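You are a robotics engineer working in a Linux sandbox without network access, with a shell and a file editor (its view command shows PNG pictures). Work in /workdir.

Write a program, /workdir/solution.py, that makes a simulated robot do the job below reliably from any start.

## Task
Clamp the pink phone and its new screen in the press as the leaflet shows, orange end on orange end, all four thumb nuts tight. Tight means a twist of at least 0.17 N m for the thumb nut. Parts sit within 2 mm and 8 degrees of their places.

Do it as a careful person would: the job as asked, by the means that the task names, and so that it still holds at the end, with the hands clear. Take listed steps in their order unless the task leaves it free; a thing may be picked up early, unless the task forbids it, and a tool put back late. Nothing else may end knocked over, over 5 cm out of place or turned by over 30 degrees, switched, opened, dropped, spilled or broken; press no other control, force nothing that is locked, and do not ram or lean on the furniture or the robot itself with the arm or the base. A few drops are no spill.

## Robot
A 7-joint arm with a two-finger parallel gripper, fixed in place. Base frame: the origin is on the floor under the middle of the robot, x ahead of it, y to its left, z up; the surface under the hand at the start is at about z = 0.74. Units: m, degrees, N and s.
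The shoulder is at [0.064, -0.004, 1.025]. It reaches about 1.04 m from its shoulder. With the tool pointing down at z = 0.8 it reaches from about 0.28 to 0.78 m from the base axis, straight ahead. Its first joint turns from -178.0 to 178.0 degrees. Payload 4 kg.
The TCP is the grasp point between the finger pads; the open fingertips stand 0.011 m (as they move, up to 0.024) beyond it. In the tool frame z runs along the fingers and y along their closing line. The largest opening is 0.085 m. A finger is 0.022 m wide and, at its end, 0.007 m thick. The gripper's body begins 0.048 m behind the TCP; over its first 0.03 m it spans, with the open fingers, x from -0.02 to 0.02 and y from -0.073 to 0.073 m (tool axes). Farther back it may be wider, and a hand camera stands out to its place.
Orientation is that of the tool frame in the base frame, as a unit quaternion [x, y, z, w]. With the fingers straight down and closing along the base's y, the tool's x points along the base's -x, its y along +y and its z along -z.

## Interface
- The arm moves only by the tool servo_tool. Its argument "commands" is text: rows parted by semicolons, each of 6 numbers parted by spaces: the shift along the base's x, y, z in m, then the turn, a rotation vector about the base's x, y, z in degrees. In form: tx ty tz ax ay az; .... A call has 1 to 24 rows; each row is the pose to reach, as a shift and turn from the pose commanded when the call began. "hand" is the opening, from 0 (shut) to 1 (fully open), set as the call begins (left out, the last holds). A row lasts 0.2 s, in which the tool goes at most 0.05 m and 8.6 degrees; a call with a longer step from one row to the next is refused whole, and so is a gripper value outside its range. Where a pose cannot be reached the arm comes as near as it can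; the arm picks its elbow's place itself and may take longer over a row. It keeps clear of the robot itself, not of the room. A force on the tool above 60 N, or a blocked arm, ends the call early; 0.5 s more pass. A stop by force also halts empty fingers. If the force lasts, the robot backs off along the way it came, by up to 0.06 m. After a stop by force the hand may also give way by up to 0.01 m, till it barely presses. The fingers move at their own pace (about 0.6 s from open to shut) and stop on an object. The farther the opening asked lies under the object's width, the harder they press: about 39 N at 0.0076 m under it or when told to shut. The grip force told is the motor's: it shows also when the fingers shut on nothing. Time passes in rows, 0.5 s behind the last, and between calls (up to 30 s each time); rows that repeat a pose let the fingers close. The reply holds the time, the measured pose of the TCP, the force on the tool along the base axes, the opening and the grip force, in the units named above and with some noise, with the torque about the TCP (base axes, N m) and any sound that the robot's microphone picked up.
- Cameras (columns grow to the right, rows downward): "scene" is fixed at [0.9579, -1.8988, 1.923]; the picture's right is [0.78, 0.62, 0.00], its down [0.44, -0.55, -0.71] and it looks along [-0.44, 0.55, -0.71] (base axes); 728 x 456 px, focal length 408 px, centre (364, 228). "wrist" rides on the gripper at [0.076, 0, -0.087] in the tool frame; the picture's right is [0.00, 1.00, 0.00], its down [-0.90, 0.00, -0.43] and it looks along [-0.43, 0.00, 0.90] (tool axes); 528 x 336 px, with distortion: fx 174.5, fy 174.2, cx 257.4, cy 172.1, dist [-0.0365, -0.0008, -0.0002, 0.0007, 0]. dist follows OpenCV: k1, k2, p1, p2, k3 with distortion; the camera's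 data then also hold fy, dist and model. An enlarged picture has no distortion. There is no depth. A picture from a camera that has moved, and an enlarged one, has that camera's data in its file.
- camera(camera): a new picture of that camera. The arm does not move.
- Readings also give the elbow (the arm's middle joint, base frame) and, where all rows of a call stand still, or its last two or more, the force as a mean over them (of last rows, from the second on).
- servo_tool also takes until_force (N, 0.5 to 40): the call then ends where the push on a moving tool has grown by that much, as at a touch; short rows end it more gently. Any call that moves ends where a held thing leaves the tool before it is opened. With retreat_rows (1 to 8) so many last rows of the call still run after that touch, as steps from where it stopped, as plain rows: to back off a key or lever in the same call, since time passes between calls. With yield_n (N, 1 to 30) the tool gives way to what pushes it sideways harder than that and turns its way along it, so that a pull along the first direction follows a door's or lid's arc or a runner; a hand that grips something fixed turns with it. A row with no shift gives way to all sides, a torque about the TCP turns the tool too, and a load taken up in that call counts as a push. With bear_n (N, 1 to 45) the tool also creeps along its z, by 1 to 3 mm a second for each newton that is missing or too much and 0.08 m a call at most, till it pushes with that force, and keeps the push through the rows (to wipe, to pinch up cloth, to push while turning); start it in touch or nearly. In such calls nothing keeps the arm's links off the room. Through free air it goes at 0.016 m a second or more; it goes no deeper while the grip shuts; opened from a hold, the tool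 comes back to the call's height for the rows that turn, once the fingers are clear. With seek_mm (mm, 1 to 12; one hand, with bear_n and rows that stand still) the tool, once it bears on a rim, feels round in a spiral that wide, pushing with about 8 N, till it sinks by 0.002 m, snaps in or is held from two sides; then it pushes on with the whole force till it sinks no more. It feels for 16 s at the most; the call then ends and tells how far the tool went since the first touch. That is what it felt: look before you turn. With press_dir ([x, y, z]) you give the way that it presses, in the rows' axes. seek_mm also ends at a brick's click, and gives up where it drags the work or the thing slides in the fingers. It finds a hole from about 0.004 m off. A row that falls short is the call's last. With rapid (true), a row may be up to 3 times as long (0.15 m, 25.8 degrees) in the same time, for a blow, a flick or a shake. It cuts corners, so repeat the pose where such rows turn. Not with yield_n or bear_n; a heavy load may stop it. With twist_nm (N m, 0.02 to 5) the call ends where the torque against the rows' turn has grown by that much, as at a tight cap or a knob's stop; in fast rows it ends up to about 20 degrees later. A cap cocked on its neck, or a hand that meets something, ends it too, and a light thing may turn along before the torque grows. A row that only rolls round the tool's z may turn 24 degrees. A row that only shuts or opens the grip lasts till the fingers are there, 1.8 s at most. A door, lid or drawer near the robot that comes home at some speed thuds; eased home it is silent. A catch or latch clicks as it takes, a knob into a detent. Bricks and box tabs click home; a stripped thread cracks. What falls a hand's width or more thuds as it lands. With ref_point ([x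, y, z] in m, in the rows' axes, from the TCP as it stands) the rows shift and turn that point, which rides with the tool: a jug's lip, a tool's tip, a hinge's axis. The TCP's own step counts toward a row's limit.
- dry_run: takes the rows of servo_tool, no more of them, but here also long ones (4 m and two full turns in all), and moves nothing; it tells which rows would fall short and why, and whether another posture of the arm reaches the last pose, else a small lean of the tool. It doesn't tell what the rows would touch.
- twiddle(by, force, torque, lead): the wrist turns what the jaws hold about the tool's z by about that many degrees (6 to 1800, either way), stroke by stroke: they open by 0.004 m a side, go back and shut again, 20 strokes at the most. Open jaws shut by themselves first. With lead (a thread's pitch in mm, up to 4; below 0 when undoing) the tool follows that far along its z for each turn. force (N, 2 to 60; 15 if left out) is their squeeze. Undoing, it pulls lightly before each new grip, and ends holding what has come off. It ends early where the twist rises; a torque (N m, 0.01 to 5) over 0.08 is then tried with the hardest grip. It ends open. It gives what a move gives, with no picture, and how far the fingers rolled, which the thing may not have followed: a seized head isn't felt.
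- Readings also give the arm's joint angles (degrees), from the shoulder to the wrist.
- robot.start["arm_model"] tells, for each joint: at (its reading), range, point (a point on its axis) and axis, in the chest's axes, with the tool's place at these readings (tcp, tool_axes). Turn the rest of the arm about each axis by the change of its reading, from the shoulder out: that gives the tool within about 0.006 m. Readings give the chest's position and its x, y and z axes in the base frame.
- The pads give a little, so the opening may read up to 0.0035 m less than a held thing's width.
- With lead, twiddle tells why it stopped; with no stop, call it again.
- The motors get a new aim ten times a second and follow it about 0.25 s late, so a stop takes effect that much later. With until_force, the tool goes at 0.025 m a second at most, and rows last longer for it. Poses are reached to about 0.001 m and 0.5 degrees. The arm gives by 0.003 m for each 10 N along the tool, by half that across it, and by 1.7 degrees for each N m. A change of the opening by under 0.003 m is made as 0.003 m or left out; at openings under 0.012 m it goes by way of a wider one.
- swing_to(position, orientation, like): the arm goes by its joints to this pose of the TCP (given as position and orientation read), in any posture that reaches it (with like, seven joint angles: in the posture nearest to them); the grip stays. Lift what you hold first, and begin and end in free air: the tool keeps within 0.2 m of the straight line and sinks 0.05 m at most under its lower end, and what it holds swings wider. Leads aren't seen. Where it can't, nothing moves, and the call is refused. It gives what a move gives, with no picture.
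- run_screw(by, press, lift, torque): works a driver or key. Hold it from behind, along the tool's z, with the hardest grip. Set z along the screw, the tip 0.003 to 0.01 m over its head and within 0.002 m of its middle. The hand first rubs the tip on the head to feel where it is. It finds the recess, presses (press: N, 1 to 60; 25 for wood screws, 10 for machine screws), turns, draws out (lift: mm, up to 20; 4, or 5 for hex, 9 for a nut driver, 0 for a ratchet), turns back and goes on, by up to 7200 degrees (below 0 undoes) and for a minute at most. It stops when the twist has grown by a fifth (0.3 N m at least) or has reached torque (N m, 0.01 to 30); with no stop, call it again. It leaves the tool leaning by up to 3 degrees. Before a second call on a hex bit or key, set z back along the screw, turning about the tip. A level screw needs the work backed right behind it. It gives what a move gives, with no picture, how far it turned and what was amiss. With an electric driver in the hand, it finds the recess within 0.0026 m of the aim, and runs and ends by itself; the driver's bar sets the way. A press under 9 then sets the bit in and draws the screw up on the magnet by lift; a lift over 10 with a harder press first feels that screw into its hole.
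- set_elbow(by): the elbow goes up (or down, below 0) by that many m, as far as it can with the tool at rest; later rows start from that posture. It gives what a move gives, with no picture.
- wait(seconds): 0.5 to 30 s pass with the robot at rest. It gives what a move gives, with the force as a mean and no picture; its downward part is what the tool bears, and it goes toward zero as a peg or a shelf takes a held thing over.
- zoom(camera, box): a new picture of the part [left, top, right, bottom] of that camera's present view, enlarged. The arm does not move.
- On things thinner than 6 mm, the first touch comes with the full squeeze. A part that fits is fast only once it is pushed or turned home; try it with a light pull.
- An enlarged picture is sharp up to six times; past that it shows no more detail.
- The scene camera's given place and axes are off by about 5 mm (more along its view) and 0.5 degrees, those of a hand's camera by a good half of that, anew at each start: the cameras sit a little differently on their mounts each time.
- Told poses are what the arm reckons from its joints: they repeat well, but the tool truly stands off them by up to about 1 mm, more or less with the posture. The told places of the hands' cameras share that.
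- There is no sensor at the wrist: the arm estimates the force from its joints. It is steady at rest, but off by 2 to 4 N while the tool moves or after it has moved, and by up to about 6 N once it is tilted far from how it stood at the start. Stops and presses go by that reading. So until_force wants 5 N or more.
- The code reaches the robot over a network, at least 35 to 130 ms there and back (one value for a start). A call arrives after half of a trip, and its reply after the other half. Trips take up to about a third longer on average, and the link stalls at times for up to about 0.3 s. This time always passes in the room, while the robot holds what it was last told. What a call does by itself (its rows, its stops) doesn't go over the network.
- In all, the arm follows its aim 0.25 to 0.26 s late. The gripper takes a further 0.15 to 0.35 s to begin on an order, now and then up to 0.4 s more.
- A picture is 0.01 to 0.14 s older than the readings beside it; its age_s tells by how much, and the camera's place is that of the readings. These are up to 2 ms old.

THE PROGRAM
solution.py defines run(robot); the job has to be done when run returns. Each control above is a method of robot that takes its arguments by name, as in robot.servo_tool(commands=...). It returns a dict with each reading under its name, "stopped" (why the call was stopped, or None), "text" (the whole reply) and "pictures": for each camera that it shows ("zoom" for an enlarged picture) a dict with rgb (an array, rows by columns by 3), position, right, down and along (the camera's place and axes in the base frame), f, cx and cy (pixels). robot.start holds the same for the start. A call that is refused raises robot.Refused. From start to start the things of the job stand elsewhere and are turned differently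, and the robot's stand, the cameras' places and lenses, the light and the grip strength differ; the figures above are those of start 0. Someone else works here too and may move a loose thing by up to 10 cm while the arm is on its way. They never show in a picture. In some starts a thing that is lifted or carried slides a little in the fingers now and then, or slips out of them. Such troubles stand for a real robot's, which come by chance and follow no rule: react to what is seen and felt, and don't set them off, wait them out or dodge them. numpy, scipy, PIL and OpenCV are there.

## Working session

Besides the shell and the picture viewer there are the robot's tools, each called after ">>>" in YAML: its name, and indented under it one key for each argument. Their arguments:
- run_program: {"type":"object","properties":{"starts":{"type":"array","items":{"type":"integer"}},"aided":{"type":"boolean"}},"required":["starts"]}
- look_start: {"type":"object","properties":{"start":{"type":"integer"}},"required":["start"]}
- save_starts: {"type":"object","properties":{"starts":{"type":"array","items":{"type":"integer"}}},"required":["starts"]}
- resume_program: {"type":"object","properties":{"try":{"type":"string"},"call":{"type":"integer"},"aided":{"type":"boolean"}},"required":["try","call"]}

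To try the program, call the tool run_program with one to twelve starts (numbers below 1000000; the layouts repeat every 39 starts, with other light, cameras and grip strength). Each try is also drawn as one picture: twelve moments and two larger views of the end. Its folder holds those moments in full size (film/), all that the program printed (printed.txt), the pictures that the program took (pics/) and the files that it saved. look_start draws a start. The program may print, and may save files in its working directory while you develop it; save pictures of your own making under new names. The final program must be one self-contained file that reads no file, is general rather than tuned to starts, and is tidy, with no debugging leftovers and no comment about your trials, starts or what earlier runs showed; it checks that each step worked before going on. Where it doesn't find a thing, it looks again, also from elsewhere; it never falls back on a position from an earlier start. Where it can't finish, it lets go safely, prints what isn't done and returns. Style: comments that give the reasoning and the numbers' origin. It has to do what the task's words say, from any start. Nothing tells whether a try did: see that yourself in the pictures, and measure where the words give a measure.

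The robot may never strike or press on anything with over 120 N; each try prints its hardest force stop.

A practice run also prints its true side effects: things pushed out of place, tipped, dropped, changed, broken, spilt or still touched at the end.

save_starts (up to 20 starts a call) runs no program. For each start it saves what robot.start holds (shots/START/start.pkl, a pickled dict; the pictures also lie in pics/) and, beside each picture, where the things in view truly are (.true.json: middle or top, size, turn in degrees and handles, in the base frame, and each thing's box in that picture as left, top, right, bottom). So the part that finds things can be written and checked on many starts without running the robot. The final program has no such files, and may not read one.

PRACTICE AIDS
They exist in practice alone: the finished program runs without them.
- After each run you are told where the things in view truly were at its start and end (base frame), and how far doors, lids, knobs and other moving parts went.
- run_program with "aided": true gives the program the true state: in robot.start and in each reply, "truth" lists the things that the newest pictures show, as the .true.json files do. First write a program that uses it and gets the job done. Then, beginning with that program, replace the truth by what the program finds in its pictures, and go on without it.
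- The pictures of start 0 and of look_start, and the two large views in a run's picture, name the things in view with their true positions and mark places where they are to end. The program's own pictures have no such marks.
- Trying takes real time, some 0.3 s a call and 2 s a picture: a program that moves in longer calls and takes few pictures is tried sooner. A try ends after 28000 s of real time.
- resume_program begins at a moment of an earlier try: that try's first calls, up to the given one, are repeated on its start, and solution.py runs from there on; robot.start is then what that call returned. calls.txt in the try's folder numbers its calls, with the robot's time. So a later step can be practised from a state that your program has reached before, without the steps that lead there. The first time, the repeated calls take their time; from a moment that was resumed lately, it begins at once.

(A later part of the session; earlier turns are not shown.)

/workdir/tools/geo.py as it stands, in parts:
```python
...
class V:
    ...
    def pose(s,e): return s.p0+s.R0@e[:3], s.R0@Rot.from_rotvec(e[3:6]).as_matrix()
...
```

```bash
cd /workdir; grep -v '^stopped' runs/009_start0/printed.txt | cut -c1-130 | head -26; grep twiddle -B1 runs/009_start0/calls.txt | head -9; cp runs/009_start0/log.pkl out/phys1.pkl; python3 -c "
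import cv2,numpy as np,pickle
L=pickle.load(open('out/phys1.pkl','rb'))
print([(i,l['tag']) for i,l in enumerate(L)])
ims=[cv2.resize(L[i]['pic']['rgb'][:,:,::-1],(528,336)) for i in [1,2,7,11,13,14,15,29,30,31,33,43]]
cv2.imwrite('out/a.png',np.vstack([np.hstack(ims[i:i+3]) for i in range(0,12,3)]))
"
```

```text
grip  [0.2478, 0.6031, 0.769] [0.2, -1.1, 1.3] [0.25, 0.0, 0.17] 0.058 18.3 [] {'mean force': [0.26, -1.06, 1.5]}
insert 0.7835 stopped in row 19: the force on the tool [0.4352, 0.4638, 0.7845] [1.4, -0.6, 2.0] [0.01, -0.02, 0.1] 0.058 18.3 [] 
open  [0.4349, 0.4635, 0.7841] [0.9, -1.0, 1.0] [0.01, -0.01, 0.11] 0.068 0.0 [] {'mean force': [1.01, -0.91, 1.3]}
grip  [0.3105, 0.6728, 0.771] [0.6, -1.2, 0.6] [0.15, 0.07, 0.22] 0.058 19.4 [] {'mean force': [0.62, -1.09, 0.72]}
insert 0.7881 stopped in row 19: the force on the tool [0.4348, 0.4637, 0.787] [1.1, -1.7, 1.1] [0.29, 0.25, 0.3] 0.058 19.0 [] {'
open  [0.4348, 0.4637, 0.787] [1.2, -1.6, 0.7] [0.23, 0.26, 0.32] 0.0688 0.0 [] {'mean force': [1.17, -1.66, 0.85]}
grip  [0.6375, 0.3251, 0.7782] [1.0, -1.3, 1.1] [0.05, 0.12, -0.06] 0.018 19.4 [] {'mean force': [1.13, -1.23, 1.12]}
insert 0.8041 stopped in row 23: the force on the tool [0.4098, 0.4889, 0.8054] [0.3, -0.2, 1.1] [0.05, -0.06, 0.11] 0.018 19.4 []
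open  [0.4094, 0.4883, 0.805] [0.2, -0.1, 0.7] [0.06, 0.08, 0.09] 0.0301 0.0 [] {'mean force': [0.25, -0.12, 1.01]}
grip  [0.6769, 0.3644, 0.7773] [0.9, -1.1, 1.1] [-0.09, 0.13, 0.1] 0.018 19.8 [] {'mean force': [0.91, -1.09, 1.11]}
insert 0.8041 stopped in row 23: the force on the tool [0.4601, 0.4372, 0.804] [-0.6, -0.6, 1.4] [-0.04, -0.12, 0.16] 0.018 19.2 [
open  [0.4602, 0.4373, 0.804] [-0.4, -0.3, 0.8] [0.1, -0.08, 0.12] 0.0301 0.2 [] {'mean force': [-0.41, -0.43, 0.98]}
grip  [0.4586, 0.6069, 0.7657] [-0.1, -1.4, 0.6] [0.06, -0.09, -0.05] 0.0148 19.0 [] {'mean force': [-0.1, -1.34, 0.59]}
insert 0.8126  [0.4936, 0.4709, 0.8126] [-2.5, -3.9, 6.5] [-0.21, 0.03, 0.13] 0.0148 18.7 [] {}
open  [0.4935, 0.4708, 0.8126] [0.1, 0.0, 0.2] [-0.1, 0.0, 0.17] 0.0265 0.1 [] {'mean force': [0.1, 0.0, 0.23]}
grip  [0.4918, 0.5457, 0.766] [0.3, -1.3, 1.8] [0.18, -0.08, 0.09] 0.016 18.5 [] {'mean force': [0.35, -1.22, 1.8]}
insert 0.8126  [0.4421, 0.5218, 0.813] [-0.3, -2.9, 10.6] [-0.01, 0.29, 0.24] 0.016 18.4 [] {}
open  [0.4419, 0.5215, 0.813] [0.5, -1.0, 1.1] [0.02, 0.1, 0.15] 0.0259 0.0 [] {'mean force': [0.57, -1.08, 1.3]}
grip  [0.5288, 0.5158, 0.7656] [0.3, -1.5, 2.2] [0.09, 0.15, 0.17] 0.0157 18.5 [] {'mean force': [0.21, -1.46, 1.05]}
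insert 0.8126  [0.3761, 0.455, 0.8125] [-0.5, -2.2, 9.6] [0.05, 0.2, 0.24] 0.0157 18.5 [] {}
open  [0.376, 0.4549, 0.8125] [1.0, 0.0, 0.9] [0.12, 0.06, 0.19] 0.0256 0.0 [] {'mean force': [1.0, 0.02, 1.08]}
grip  [0.493, 0.1358, 0.7665] [0.0, -1.0, 0.5] [0.05, -0.06, -0.12] 0.0151 18.8 [] {'mean force': [-0.07, -0.85, 0.79]}
insert 0.8126  [0.4273, 0.4052, 0.812] [-0.4, -2.8, 11.8] [0.08, 0.17, 0.14] 0.0148 17.3 [] {}
open  [0.4272, 0.405, 0.812] [1.0, -0.8, 0.8] [0.07, 0.19, 0.03] 0.0265 0.0 [] {'mean force': [1.0, -0.84, 0.86]}
grip  [0.369, 0.3672, 0.7662] [0.4, -0.3, 0.1] [0.09, -0.02, 0.15] 0.0232 19.3 [] {'mean force': [0.37, -0.27, 0.12]}
insert, tip at 0.8295 stopped in row 12: the force on the tool [0.3761, 0.4552, 0.8286] [0.9, -0.4, 1.4] [-0.03, 0.34, 0.12] 0.023
279 342.6 s servo_tool
280 403.9 s twiddle
281 403.9 s zoom
282 474.6 s twiddle
283 474.7 s zoom
284 511.2 s twiddle
285 511.3 s zoom
286 522.4 s twiddle
--
[(0, 'pre screen'), (1, 'hand screen'), (2, 'placed'), (3, 'pre plate'), (4, 'hand plate'), (5, 'placed'), (6, 'pre bar'), (7, 'hand bar'), (8, 'placed'), (9, 'pre bar'), (10, 'hand bar'), (11, 'placed'), (12, 'pre buf'), (13, 'hand buf'), (14, 'tgt'), (15, 'placed'), (16, 'pre buf'), (17, 'hand buf'), (18, 'tgt'), (19, 'placed'), (20, 'pre buf'), (21, 'hand buf'), (22, 'tgt'), (23, 'placed'), (24, 'pre buf'), (25, 'hand buf'), (26, 'tgt'), (27, 'placed'), (28, 'pre nut'), (29, 'hand nut'), (30, 'tgt'), (31, 'tw'), (32, 'tw'), (33, 'tw'), (34, 'tw'), (35, 'placed'), (36, 'pre nut'), (37, 'hand nut'), (38, 'tgt'), (39, 'tw'), (40, 'tw'), (41, 'tw'), (42, 'tw'), (43, 'placed')]
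```

View /workdir/out/a.png

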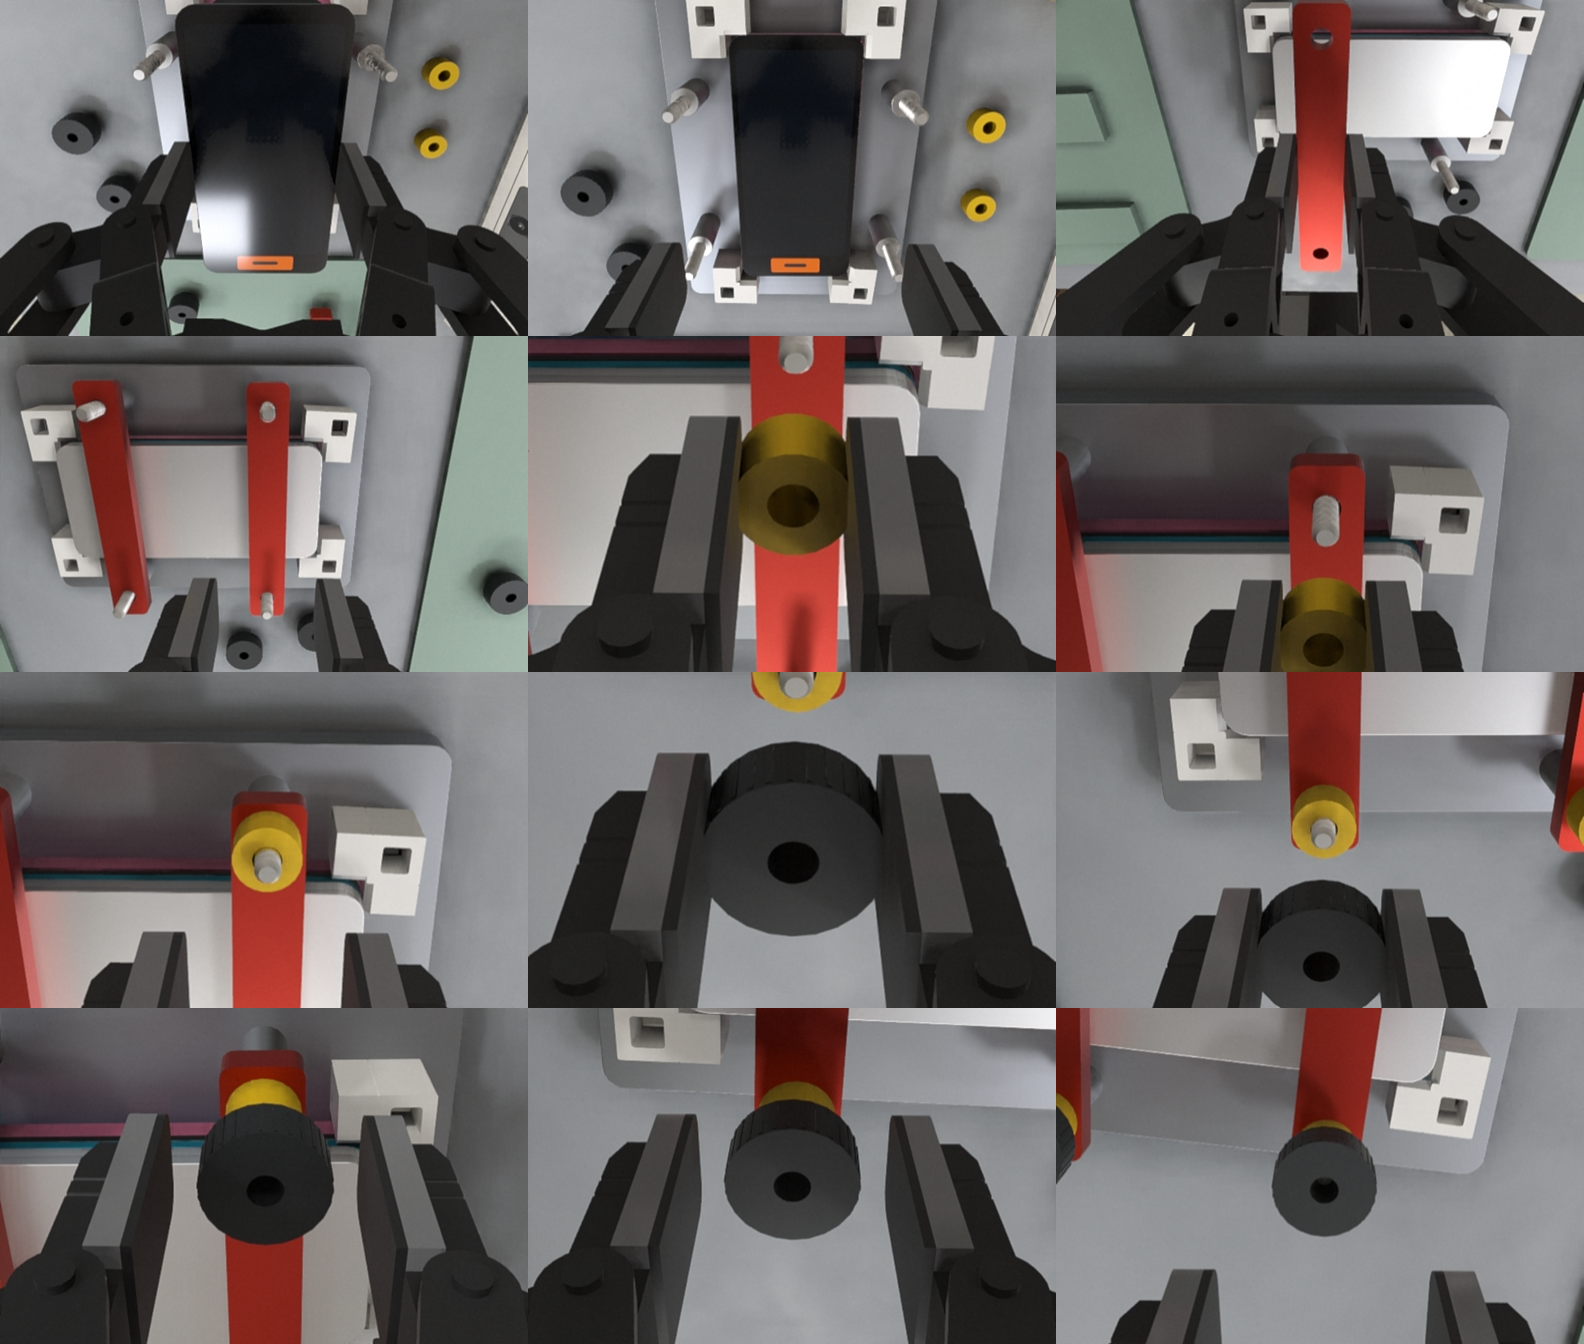

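```bash
cd /workdir
cat > lib1.py <<'E'
import pickle
import numpy as np
import cv2
from scipy.spatial.transform import Rotation as Rot
UP=np.array([0,0,1.])
def frame(R=np.eye(3),p=(0,0,0)):
    T=np.eye(4); T[:3,:3]=R; T[:3,3]=p; return T
def turn(v): return Rot.from_rotvec(v,degrees=True).as_matrix()
def rotvec(R): return Rot.from_matrix(R).as_rotvec(degrees=True)
def carry(T,P): return np.asarray(P)@T[:3,:3].T+T[:3,3]
def attitude(heading,lean=(0,0,0)): return turn(lean)@turn(heading*UP)@np.diag([-1.,1,-1])
def azimuth(p): return np.degrees(np.arctan2(p[1],p[0]-.06))
def split(T):
    z=-T[:3,2]; ax=np.cross(UP,z); lean=ax/max(np.linalg.norm(ax),1e-9)*np.degrees(np.arccos(np.clip(z[2],-1,1)))
    x=-(turn(-lean)@T[:3,0]); az=azimuth(T[:3,3]-.31*T[:3,2])
    return az+(np.degrees(np.arctan2(x[1],x[0]))-az)%360,lean
def stretch(T): return np.linalg.norm(T[:3,3]-.3095*T[:3,2]-[.06,0,1.025])
MOUNT=frame(np.array([[0,1,0],[-.9026,0,-.4305],[-.4305,0,.9026]]).T,[.076,0,-.087])
class Arm:
    def __init__(s,robot):
        s.r=robot; s.take(robot.start); s.aim=s.pose.copy(); s.log=[]
    def take(s,o):
        s.last=o; s.pose=frame(Rot.from_quat(o['orientation']).as_matrix(),o['position']); return o
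    def go(s,*goals,step=.045,ang=8.,hold=0,**kw):
        path=[];A=s.aim
        for B in goals:
            (h0,l0),(h1,l1)=split(A),split(B); d=B[:3,3]-A[:3,3]
            n=max(1,int(np.ceil(max(np.linalg.norm(d)/step,(abs(h1-h0)+np.linalg.norm(l1-l0))/ang))))
            path+=[frame(attitude(h0+(h1-h0)*t,l0+(l1-l0)*t),A[:3,3]+d*t) for t in np.arange(1,n+1)/n]; A=B
        path+=[A]*hold
        while path:
            n=int(min(24,170//ang)); part,path=path[:n],path[n:]
            rows=[np.r_[T[:3,3]-s.aim[:3,3],rotvec(T[:3,:3]@s.aim[:3,:3].T)] for T in part]
            o=s.take(s.r.servo_tool(commands=';'.join(' '.join('%.5f'%v for v in r) for r in rows),**kw))
            s.aim=part[-1]
            if o['stopped'] or np.linalg.norm(s.aim[:3,3]-s.pose[:3,3])>.004:
                print('stopped',o['stopped'],s.aim[:3,3]-s.pose[:3,3],o['joint angles']); s.aim=s.pose.copy()
                if o['stopped']: return o
        return o
    def zoom(s,P,half,tag):
        q=carry(np.linalg.inv(s.pose@MOUNT),P); x,y=q[:2]/q[2]*174.5+[257.4,172.1]
        h=np.clip(half/q[2]*174.5,28,168); w=h*528/336; x=np.clip(x,w,528-w); y=np.clip(y,h,336-h)
        o=s.r.zoom(camera='wrist',box=[int(x-w),int(y-h),int(x+w),int(y+h)])
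        s.log.append(dict(tag=tag,P=np.array(P),pic=o['pictures']['zoom'],pose=s.pose.copy(),j=s.last['joint angles'],w=s.last['grip_width'],truth=o.get('truth')))
        return o
def view_pose(P,heading,dist,ang,lean0=0):
    az=np.radians(azimuth(P)); ax=np.array([np.sin(az),-np.cos(az),0])
    for lean in sorted(range(-20,46,3),key=lambda l:abs(l-lean0)):
        R=attitude(heading,ax*lean); ray=R@[-np.sin(np.radians(ang)),0,np.cos(np.radians(ang))]
        T=frame(R,P-dist*ray-R@MOUNT[:3,3])
        if .29<stretch(T)<.70: return T
    raise RuntimeError('no view')
E
cat lib1.py > solution.py; cat >> solution.py <<'E'
def run(robot):
    try: collect(robot)
    finally: pickle.dump(A.log,open('log.pkl','wb'))
def collect(robot):
    global A
    a=A=Arm(robot); things={}
    def note(o):
        for t in o.get('truth') or []: things[(t['name'],tuple(t['centre']))]=t
    note(robot.start); print(robot.start['joint angles'])
    T=frame(attitude(40+180+(60 if robot.start['joint angles'][6]>0 else -60)),[.06+.42*np.cos(.7),.42*np.sin(.7),1.08])
    try:
        o=a.take(robot.swing_to(position=T[:3,3].tolist(),orientation=Rot.from_matrix(T[:3,:3]).as_quat().tolist(),like=[40,20,0,80,0,80,60 if robot.start['joint angles'][6]>0 else -60])); a.aim=T
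        print('swing',o['time_s'],o['stopped'],o['joint angles'],o['position'])
    except robot.Refused as e: print('refused',e); a.go(T)
    P=np.array([.06+.55*np.cos(.75),.55*np.sin(.75),.755])
    a.go(view_pose(P,43+180,.42,12,12),ang=16,step=.08,rapid=True); note(a.zoom(P,.25,'search')); note(a.zoom(P,.4,'search'))
    bars=sorted([t for t in things.values() if t['name']=='clamp bar'],key=lambda t:t['centre'][0])
    yaw=bars[0]['yaw']; F=turn(yaw*UP); P=np.array(bars[0]['centre'])-F@[.228,.0467,0]
    for w in (-.14,.26):
        Q=P+F@[w,0,0]; a.go(view_pose(Q,yaw+270,.36,12,12),ang=16,step=.08,rapid=True,hold=1)
        for u in (-.12,.12): note(a.zoom(Q+F@[0,u,0],.15,'survey'))
    pr=[t for t in things.values() if t['name']=='screen press base']
    if pr: P=np.array(pr[0]['centre'][:2]+[.755]); yaw=pr[0]['yaw']
    for h,d,an in ((180,.2,20),(225,.28,-5),(270,.2,20),(315,.28,-5),(360,.2,20)):
        a.go(view_pose(P,yaw+h,d,an),ang=16,step=.08,rapid=True,hold=1); note(a.zoom(P,.085,'press'))
    T=frame(attitude(yaw+360),[P[0],P[1],.788]); a.go(T,hand=0)
    T=T.copy(); T[2,3]-=.01; o=a.go(T,step=.0005,until_force=6); a.log.append(dict(tag='touch',o=o['position'],f=o['contact_force']))
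    T=T.copy(); T[2,3]=.88; a.go(T); a.go(T,hand=.45)
    for t in sorted(things.values(),key=lambda t:azimuth(t['centre'])):
        if t['name'] not in('corner block','thumb nut','spring buffer','clamp bar','open pink phone','new glass screen','pressure plate'): continue
        Q=np.array(t['centre']); small=t['size'][0]<.05; h=azimuth(Q)+180+np.random.uniform(-40,40)
        a.go(view_pose(Q,h,.2,-3),ang=16,step=.08,rapid=True,hold=1,hand=.45 if small else .85); a.zoom(Q,.045 if small else .08,t)
        a.go(view_pose(Q,h+np.random.uniform(-40,40),.17,28),hold=1); a.zoom(Q,.027 if small else .08,t)
        T=a.aim.copy(); T[2,3]+=.03; a.go(T)
    print(a.last['joint angles'])
    a.log.append(dict(tag='things',things=list(things.values())))
E
```

```text
(no output)
```

>>> run_program:
  starts: [8,23,11,22]
  aided: true

```text
start 8: the program ran to its end; ended at 103 s after 105 calls; force stops 1, the hardest at 60 N; side effects: none; picture: runs/010_start8/film.png
truly, at the start (base frame, m): corner block middle [0.605, 0.339, 0.753], turned 46.0 degrees; corner block middle [0.784, 0.486, 0.749], turned -70.0 degrees; corner block middle [0.422, 0.207, 0.749], turned 128.0 degrees; corner block middle [0.479, 0.287, 0.749], turned -103.0 degrees; open pink phone middle [0.253, 0.465, 0.755], turned -49.0 degrees; new glass screen middle [0.325, 0.527, 0.753], turned -49.0 degrees; pressure plate middle [0.397, 0.589, 0.757], turned -49.0 degrees; clamp bar middle [0.691, 0.27, 0.756], turned -45.0 degrees; clamp bar middle [0.73, 0.309, 0.756], turned -45.0 degrees; spring buffer middle [0.357, 0.389, 0.745], turned -126.0 degrees; spring buffer middle [0.501, 0.187, 0.75], turned 107.0 degrees; thumb nut middle [0.659, 0.395, 0.75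], turned -127.0 degrees; thumb nut middle [0.594, 0.031, 0.747], turned -9.0 degrees; thumb nut middle [0.539, 0.07, 0.747], turned -10.0 degrees; small battery middle [0.707, 0.021, 0.756], turned -45.0 degrees
truly, at the end (base frame, m): open pink phone middle [0.253, 0.465, 0.755], turned -49.0 degrees; new glass screen middle [0.325, 0.527, 0.753], turned -49.0 degrees; pressure plate middle [0.397, 0.589, 0.757], turned -49.0 degrees; clamp bar middle [0.691, 0.27, 0.756], turned -45.0 degrees; clamp bar middle [0.73, 0.309, 0.756], turned -45.0 degrees; spring buffer middle [0.357, 0.389, 0.745], turned -126.0 degrees; spring buffer middle [0.7, 0.159, 0.75], turned 113.0 degrees; thumb nut middle [0.659, 0.395, 0.75], turned -127.0 degrees; screen parts board middle [0.325, 0.527, 0.746], turned -49.0 degrees; screen press base middle [0.505, 0.393, 0.772], turned -45.0 degrees; press leaflet middle [0.602, 0.641, 0.873], turned -38.0 degrees; board cleaner bottle middle [-0.115, 0.469, 1.034], turned 45.0 degrees
[-133.6, -37.7, -75.8, 89.6, -36.9, 98.9, -125.4]
swing 8.7 None [35.3, 14.9, -6.2, 82.8, 1.5, 82.1, -61.5] [0.3809, 0.27, 1.0803]
stopped stopped in row 18: the force on the tool changed by as much as was asked; the commanded pose now lies on the row's line, as far along as the tool got [-0.0004  0.0006 -0.005 ] [25.8, 58.3, -32.7, 71.0, 32.2, 59.8, 72.7]
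stopped stopped in row 4: the force on the tool passed its limit at 60 N (the readings are from after the stop); the commanded pose is now the measured one [ 0.03068415  0.0141709  -0.00584983] [39.4, 65.4, 19.4, 47.0, -28.8, 45.1, 18.0]
[49.6, 41.8, -30.6, 91.4, 26.1, 52.8, 20.9]

start 23: the program ran to its end; ended at 111 s after 109 calls; force stops 0; side effects: none; picture: runs/010_start23/film.png
truly, at the start (base frame, m): corner block middle [0.433, 0.198, 0.749], turned 37.0 degrees; corner block middle [0.659, 0.13, 0.754], turned 109.0 degrees; corner block middle [0.488, 0.169, 0.754], turned 145.0 degrees; open pink phone middle [0.251, 0.463, 0.755], turned -43.0 degrees; new glass screen middle [0.317, 0.532, 0.753], turned -43.0 degrees; pressure plate middle [0.382, 0.6, 0.757], turned -43.0 degrees; clamp bar middle [0.671, 0.243, 0.756], turned -44.0 degrees; clamp bar middle [0.71, 0.282, 0.756], turned -44.0 degrees; spring buffer middle [0.32, 0.355, 0.745], turned -59.0 degrees; spring buffer middle [0.473, 0.235, 0.745], turned 29.0 degrees; spring buffer middle [0.438, 0.3, 0.745], turned -49.0 degrees; thumb nut middle [0.555, 0.492, 0.747], turned -92.0 degrees; thumb nut middle [0.363, 0.394, 0.747], turned 86.0 degrees; thumb nut middle [0.652, 0.371, 0.752], turned -158.0 degrees; thumb nut middle [0.63, 0.083, 0.752], turned -101.0 degrees; small battery middle [0.707, 0.021, 0.756], turned -45.0 degrees
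truly, at the end (base frame, m): corner block middle [0.433, 0.198, 0.749], turned 37.0 degrees; corner block middle [0.785, 0.221, 0.754], turned 126.0 degrees; corner block middle [0.659, 0.13, 0.754], turned 109.0 degrees; open pink phone middle [0.251, 0.463, 0.755], turned -43.0 degrees; new glass screen middle [0.317, 0.532, 0.753], turned -43.0 degrees; pressure plate middle [0.382, 0.6, 0.757], turned -43.0 degrees; clamp bar middle [0.671, 0.243, 0.756], turned -44.0 degrees; clamp bar middle [0.71, 0.282, 0.756], turned -44.0 degrees; spring buffer middle [0.32, 0.355, 0.745], turned -59.0 degrees; spring buffer middle [0.438, 0.3, 0.745], turned -49.0 degrees; thumb nut middle [0.555, 0.492, 0.747], turned -92.0 degrees; thumb nut middle [0.363, 0.394, 0.747], turned 86.0 degrees; thumb nut middle [0.652, 0.371, 0.752], turned -158.0 degrees; thumb nut middle [0.596, 0.141, 0.752], turned -99.0 degrees; screen parts board middle [0.317, 0.532, 0.746], turned -43.0 degrees; screen press base middle [0.506, 0.392, 0.772], turned -45.0 degrees
[125.1, -43.1, 86.1, 96.9, 43.1, 87.5, 137.2]
swing 4.7 None [39.4, 15.0, -0.8, 82.7, 0.4, 82.2, 59.9] [0.3814, 0.2711, 1.0798]
[64.8, 37.5, -4.3, 92.3, 3.5, 49.2, 12.8]

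start 11: the program ran to its end; ended at 95 s after 110 calls; force stops 0; side effects: none; picture: runs/010_start11/film.png
truly, at the start (base frame, m): corner block middle [0.544, 0.364, 0.749], turned 122.0 degrees; corner block middle [0.553, 0.11, 0.754], turned 96.0 degrees; corner block middle [0.577, 0.322, 0.752], turned -151.0 degrees; corner block middle [0.39, 0.223, 0.749], turned 20.0 degrees; open pink phone middle [0.205, 0.397, 0.755], turned -46.0 degrees; new glass screen middle [0.273, 0.463, 0.753], turned -46.0 degrees; pressure plate middle [0.34, 0.53, 0.757], turned -46.0 degrees; clamp bar middle [0.621, 0.199, 0.756], turned -45.0 degrees; clamp bar middle [0.66, 0.238, 0.756], turned -45.0 degrees; spring buffer middle [0.531, 0.062, 0.75], turned 177.0 degrees; spring buffer middle [0.344, 0.197, 0.745], turned -31.0 degrees; spring buffer middle [0.453, 0.01, 0.745], turned -81.0 degrees; spring buffer middle [0.548, 0.283, 0.748], turned -45.0 degrees; thumb nut middle [0.374, 0.157, 0.747], turned 114.0 degrees; thumb nut middle [0.535, -0.046, 0.747], turned 58.0 degrees; thumb nut middle [0.707, 0.128, 0.75], turned -127.0 degrees
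truly, at the end (base frame, m): corner block middle [0.544, 0.364, 0.749], turned 122.0 degrees; corner block middle [0.553, 0.11, 0.754], turned 96.0 degrees; corner block middle [0.39, 0.223, 0.749], turned 20.0 degrees; open pink phone middle [0.205, 0.397, 0.755], turned -46.0 degrees; new glass screen middle [0.273, 0.463, 0.753], turned -46.0 degrees; pressure plate middle [0.34, 0.53, 0.757], turned -46.0 degrees; clamp bar middle [0.621, 0.199, 0.756], turned -45.0 degrees; clamp bar middle [0.66, 0.238, 0.756], turned -45.0 degrees; spring buffer middle [0.531, 0.062, 0.75], turned 177.0 degrees; spring buffer middle [0.344, 0.197, 0.745], turned -31.0 degrees; spring buffer middle [0.453, 0.01, 0.745], turned -81.0 degrees; spring buffer middle [0.548, 0.283, 0.748], turned -45.0 degrees; thumb nut middle [0.374, 0.157, 0.747], turned 114.0 degrees; thumb nut middle [0.535, -0.046, 0.747], turned 58.0 degrees; screen parts board middle [0.273, 0.463, 0.746], turned -46.0 degrees; screen press base middle [0.435, 0.322, 0.772], turned -45.0 degrees
[-40.6, 50.3, -91.5, 90.0, 50.4, 91.1, 129.7]
swing 4.7 None [38.2, 15.2, -2.4, 82.4, 0.6, 82.6, 59.6] [0.3814, 0.2712, 1.0803]
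stopped stopped in row 17: the force on the tool changed by as much as was asked; the commanded pose now lies on the row's line, as far along as the tool got [-4.42232792e-04 -1.54057088e-06 -5.40000000e-03] [31.5, 44.7, -16.2, 95.7, 17.1, 42.2, 79.0]
[71.3, 29.6, 2.2, 108.0, -1.5, 41.4, -5.1]

start 22: the program ran to its end; ended at 108 s after 110 calls; force stops 0; side effects: none; picture: runs/010_start22/film.png
truly, at the start (base frame, m): corner block middle [0.558, 0.154, 0.754], turned 79.0 degrees; corner block middle [0.601, 0.316, 0.754], turned 147.0 degrees; corner block middle [0.497, 0.117, 0.754], turned -14.0 degrees; open pink phone middle [0.226, 0.432, 0.755], turned -54.0 degrees; new glass screen middle [0.302, 0.488, 0.753], turned -54.0 degrees; pressure plate middle [0.379, 0.544, 0.757], turned -54.0 degrees; clamp bar middle [0.656, 0.235, 0.756], turned -45.0 degrees; clamp bar middle [0.695, 0.274, 0.756], turned -45.0 degrees; spring buffer middle [0.507, 0.457, 0.745], turned -175.0 degrees; spring buffer middle [0.379, 0.287, 0.745], turned 145.0 degrees; spring buffer middle [0.539, 0.421, 0.745], turned -77.0 degrees; spring buffer middle [0.583, 0.37, 0.745], turned -146.0 degrees; thumb nut middle [0.405, 0.14, 0.747], turned -68.0 degrees; thumb nut middle [0.601, 0.05, 0.752], turned 31.0 degrees; thumb nut middle [0.551, 0.011, 0.747], turned 3.0 degrees; thumb nut middle [0.59, 0.222, 0.752], turned 172.0 degrees
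truly, at the end (base frame, m): corner block middle [0.558, 0.154, 0.754], turned 79.0 degrees; corner block middle [0.601, 0.316, 0.754], turned 147.0 degrees; corner block middle [0.665, 0.115, 0.754], turned -112.0 degrees; open pink phone middle [0.226, 0.432, 0.755], turned -54.0 degrees; new glass screen middle [0.302, 0.488, 0.753], turned -54.0 degrees; pressure plate middle [0.379, 0.544, 0.757], turned -54.0 degrees; clamp bar middle [0.656, 0.235, 0.756], turned -45.0 degrees; clamp bar middle [0.695, 0.274, 0.756], turned -45.0 degrees; spring buffer middle [0.507, 0.457, 0.745], turned -175.0 degrees; spring buffer middle [0.539, 0.421, 0.745], turned -77.0 degrees; spring buffer middle [0.583, 0.37, 0.745], turned -146.0 degrees; thumb nut middle [0.405, 0.214, 0.747], turned -68.0 degrees; thumb nut middle [0.59, 0.222, 0.752], turned 172.0 degrees; screen parts board middle [0.302, 0.488, 0.746], turned -54.0 degrees; screen press base middle [0.47, 0.357, 0.772], turned -45.0 degrees; board cleaner bottle middle [-0.151, 0.433, 1.034], turned 45.0 degrees
[22.8, 27.1, -16.3, 75.2, 7.6, 78.8, 140.9]
swing 4.8 None [36.7, 15.1, -4.4, 82.6, 1.2, 82.4, 59.0] [0.3809, 0.2707, 1.0799]
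stopped stopped in row 18: the force on the tool changed by as much as was asked; the commanded pose now lies on the row's line, as far along as the tool got [ 0.00055777  0.00059846 -0.0049    ] [29.2, 50.4, -22.7, 84.7, 23.1, 49.6, 75.4]
[83.1, 34.5, 21.3, 100.8, -16.7, 46.6, 33.0]
```

```bash
cd /workdir; cat > tools/sv.py <<'E'
import cv2,numpy as np,pickle,sys,glob
rows=[]
for s in sys.argv[1:]:
    L=pickle.load(open(f'runs/{s}/log.pkl','rb'))
    ims=[cv2.resize(L[i]['pic']['rgb'][:,:,::-1],(528,336)) for i in [1,3,5,0,2,4]]
    rows+=[np.hstack(ims[:3]),np.hstack(ims[3:])]
    print([t for t in L[-1]['things'] if 'leaflet' in t['name'] or 'board' in t['name']])
cv2.imwrite('out/a.png',np.vstack(rows))
E
python3 tools/sv.py 010_start8 010_start22
```

```text
[{'name': 'screen parts board', 'centre': [0.325, 0.527, 0.746], 'size': [0.17, 0.29, 0.012], 'yaw': -49.0, 'tilt': 0, 'foot_top_z': [0.74, 0.752]}, {'name': 'clamp parts board', 'centre': [0.645, 0.224, 0.746], 'size': [0.21, 0.3, 0.012], 'yaw': -45.0, 'tilt': 0, 'foot_top_z': [0.74, 0.752]}]
[]
```

View /workdir/out/a.png

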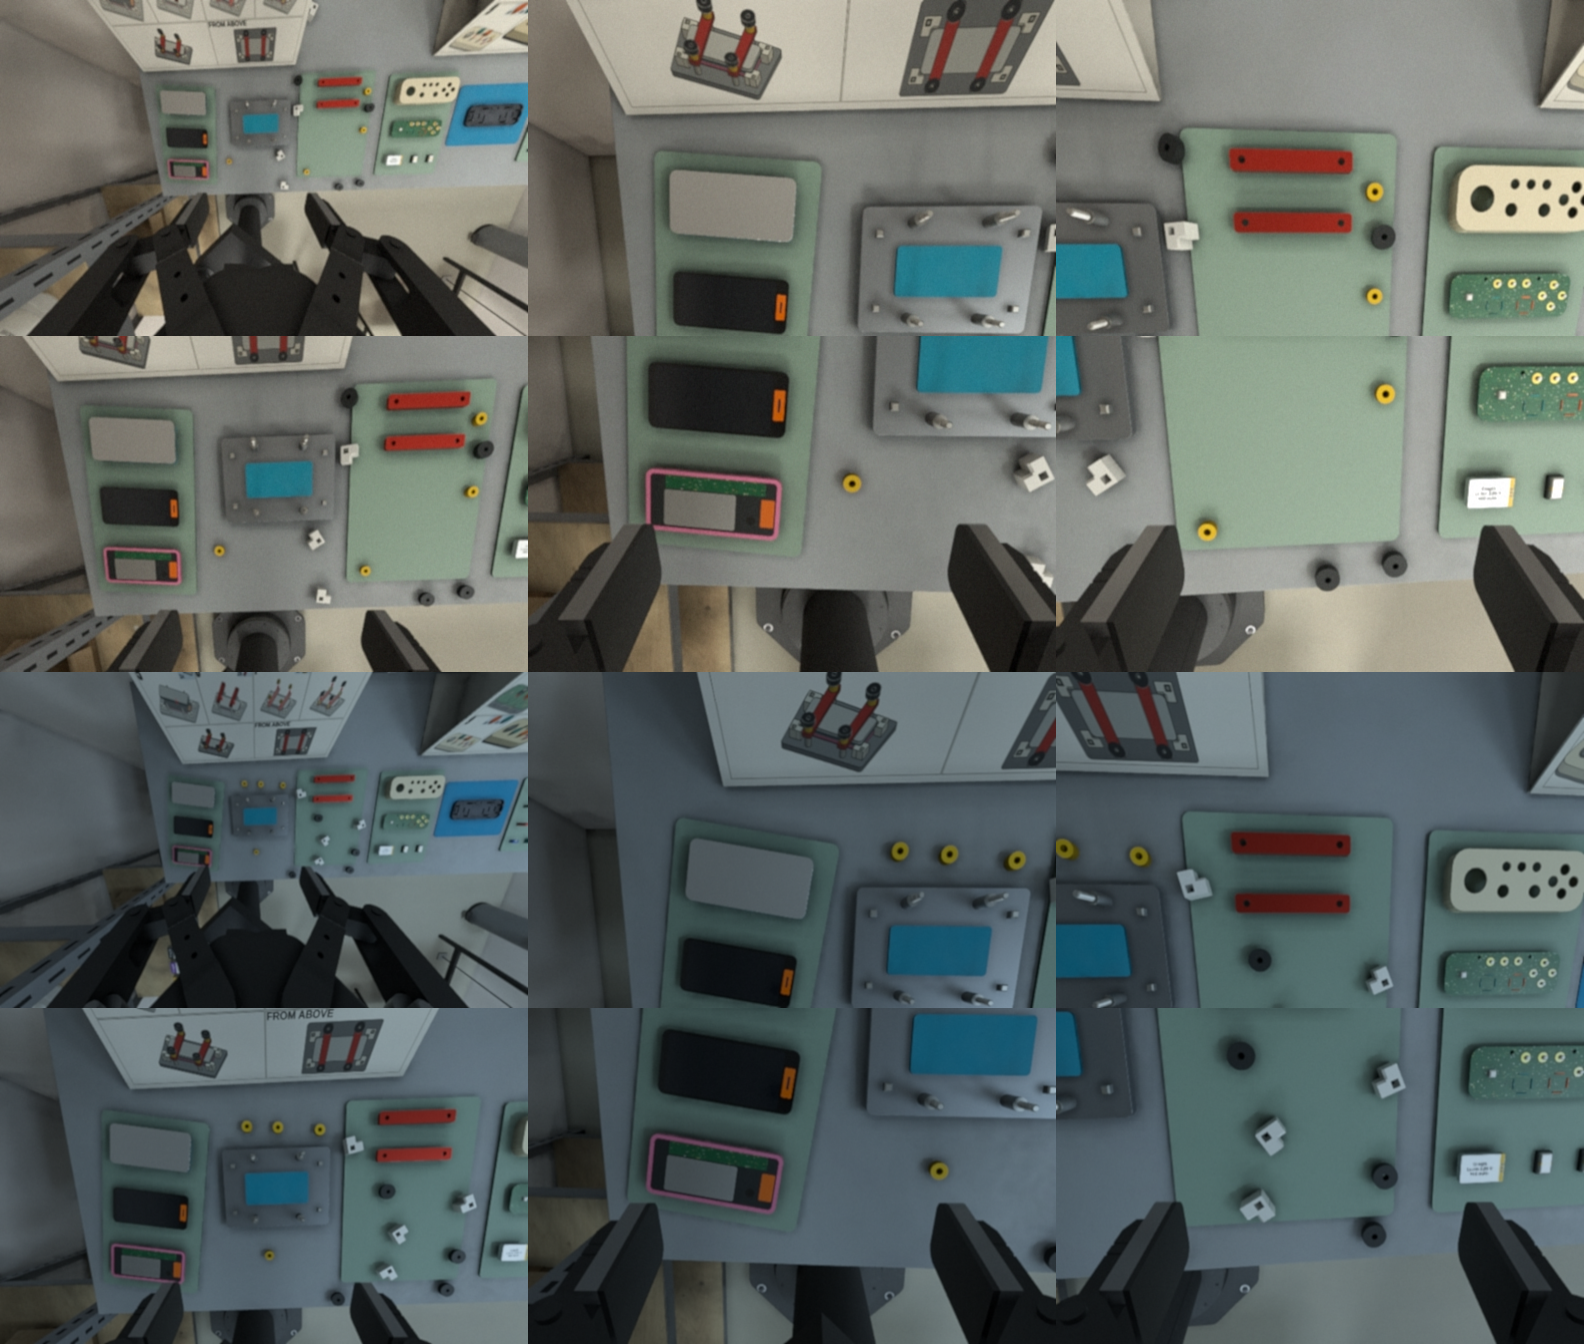

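```bash
cd /workdir
cat lib1.py > solution.py; cat >> solution.py <<'E'
def ortho(pic,T,hx,hy,res):
    X,Y=np.meshgrid(np.arange(-hx,hx,res),np.arange(-hy,hy,res)); P=carry(T,np.stack([X,Y,0*X],-1))
    q=(P-pic['position'])@np.c_[pic['right'],pic['down'],pic['along']]; uv=(q[...,:2]/np.maximum(q[...,2:],1e-3)*pic['f']+[pic['cx']-.5,pic['cy']-.5]).astype(np.float32)
    return cv2.remap(pic['rgb'],uv[...,0],uv[...,1],cv2.INTER_LINEAR).astype(np.float32)
def pad(pic):
    im=ortho(pic,frame(p=[.4,.4,.759]),.5,.5,.002); m=(im[...,0]<.5*np.minimum(im[...,1],im[...,2]))&(im[...,2]>30)
    for c in cv2.findContours(m.astype(np.uint8),cv2.RETR_EXTERNAL,cv2.CHAIN_APPROX_NONE)[0]:
        (x,y),(w,h),an=cv2.minAreaRect(c)
        if w<h: w,h,an=h,w,an+90
        if abs(w*2-100)<15 and abs(h*2-48)<12:
            P=np.array([x*.002-.1,y*.002-.1,.755]); az=azimuth(P); return P,(an-az+180)%180-180+az
def run(robot):
    try: collect(robot)
    finally: pickle.dump(A.log,open('log.pkl','wb'))
def collect(robot):
    global A
    a=A=Arm(robot); things={}
    def note(o):
        for t in o.get('truth') or []: things[(t['name'],tuple(t['centre']))]=t
        return o
    note(robot.start)
    sg=60 if robot.start['joint angles'][6]>0 else -60
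    T=frame(attitude(40+180+sg),[.06+.42*np.cos(.7),.42*np.sin(.7),1.08])
    try:
        o=a.take(robot.swing_to(position=T[:3,3].tolist(),orientation=Rot.from_matrix(T[:3,:3]).as_quat().tolist(),like=[40,20,0,80,0,80,sg])); a.aim=T
        if abs(o['joint angles'][2])>20: print('swing',o['time_s'],o['stopped'],o['joint angles'],o['position'])
    except robot.Refused as e: print('refused',e); a.go(T)
    P=np.array([.06+.55*np.cos(.75),.55*np.sin(.75),.755]); fast=dict(ang=16,step=.08,rapid=True,hold=1)
    a.go(view_pose(P,43+180,.42,12,12),**fast); o=note(a.zoom(P,.25,'search'))
    P,yaw=pad(o['pictures']['zoom']); F=turn(yaw*UP)
    for w,u0,us in ((-.16,0,(-.12,.12)),(.06,0,(-.12,.12)),(.28,0,(-.12,.12)),(.28,.2,(.02,)),(.05,.2,(.02,))):
        Q=P+F@[w,u0,0]; a.go(view_pose(Q,yaw+270,.40 if u0 else .36,12,15 if u0 else 12),**fast)
        for u in us: note(a.zoom(Q+F@[0,u,0],.15,'survey'))
    note(a.zoom(P+F@[0,.25,.12],.06,'leaflet'))
    a.go(view_pose(P,yaw+270,.36,12,12),**fast)
    for h,d,an in ((180,.2,20),(225,.28,-5),(270,.2,20),(315,.28,-5),(360,.2,20)):
        a.go(view_pose(P,yaw+h,d,an),**fast); note(a.zoom(P,.085,'press'))
    T=frame(attitude(yaw+360),[P[0],P[1],.788]); a.go(T,hand=0)
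    T=T.copy(); T[2,3]-=.01; o=a.go(T,step=.0005,until_force=6); a.log.append(dict(tag='touch',o=o['position'],f=o['contact_force']))
    T=T.copy(); T[2,3]=.88; a.go(T); a.go(T,hand=.45)
    for t in sorted(things.values(),key=lambda t:azimuth(t['centre'])):
        if t['name'] not in('corner block','thumb nut','spring buffer','clamp bar','open pink phone','new glass screen','pressure plate'): continue
        Q=np.array(t['centre']); small=t['size'][0]<.05; h=azimuth(Q)+180+np.random.uniform(-40,40); far=((Q-P)@F)[1]>.14
        a.go(view_pose(Q,h,.33 if far else .2,-3),hand=.45 if small else .85,**fast); note(a.zoom(Q,.045 if small else .08,t))
        if far: continue
        a.go(view_pose(Q,h+np.random.uniform(-40,40),.18,28),hold=1); a.zoom(Q,.027 if small else .08,t)
        T=a.aim.copy(); T[2,3]+=.03; a.go(T)
    a.log.append(dict(tag='things',things=list(things.values())))
E
sed -i "s/print('stopped',o\['stopped'\],s.aim\[:3,3\]-s.pose\[:3,3\],o\['joint angles'\])/(not kw.get('until_force') and print('stopped',o['stopped'],s.aim[:3,3]-s.pose[:3,3],o['joint angles']))/" solution.py
cp solution.py collect.py; python3 -c "
from collect import *
for s in (8,11,22,23):
    print(pad(pickle.load(open(f'runs/010_start{s}/log.pkl','rb'))[0]['pic']))
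"
```

```text
(array([0.51200006, 0.39200006, 0.755     ]), np.float64(-45.0))
(array([0.436     , 0.31999997, 0.755     ]), np.float64(-44.99999999999999))
(array([0.46900006, 0.35500006, 0.755     ]), np.float64(-45.00000000000003))
(array([0.506, 0.392, 0.755]), np.float64(-45.000000000000036))
```

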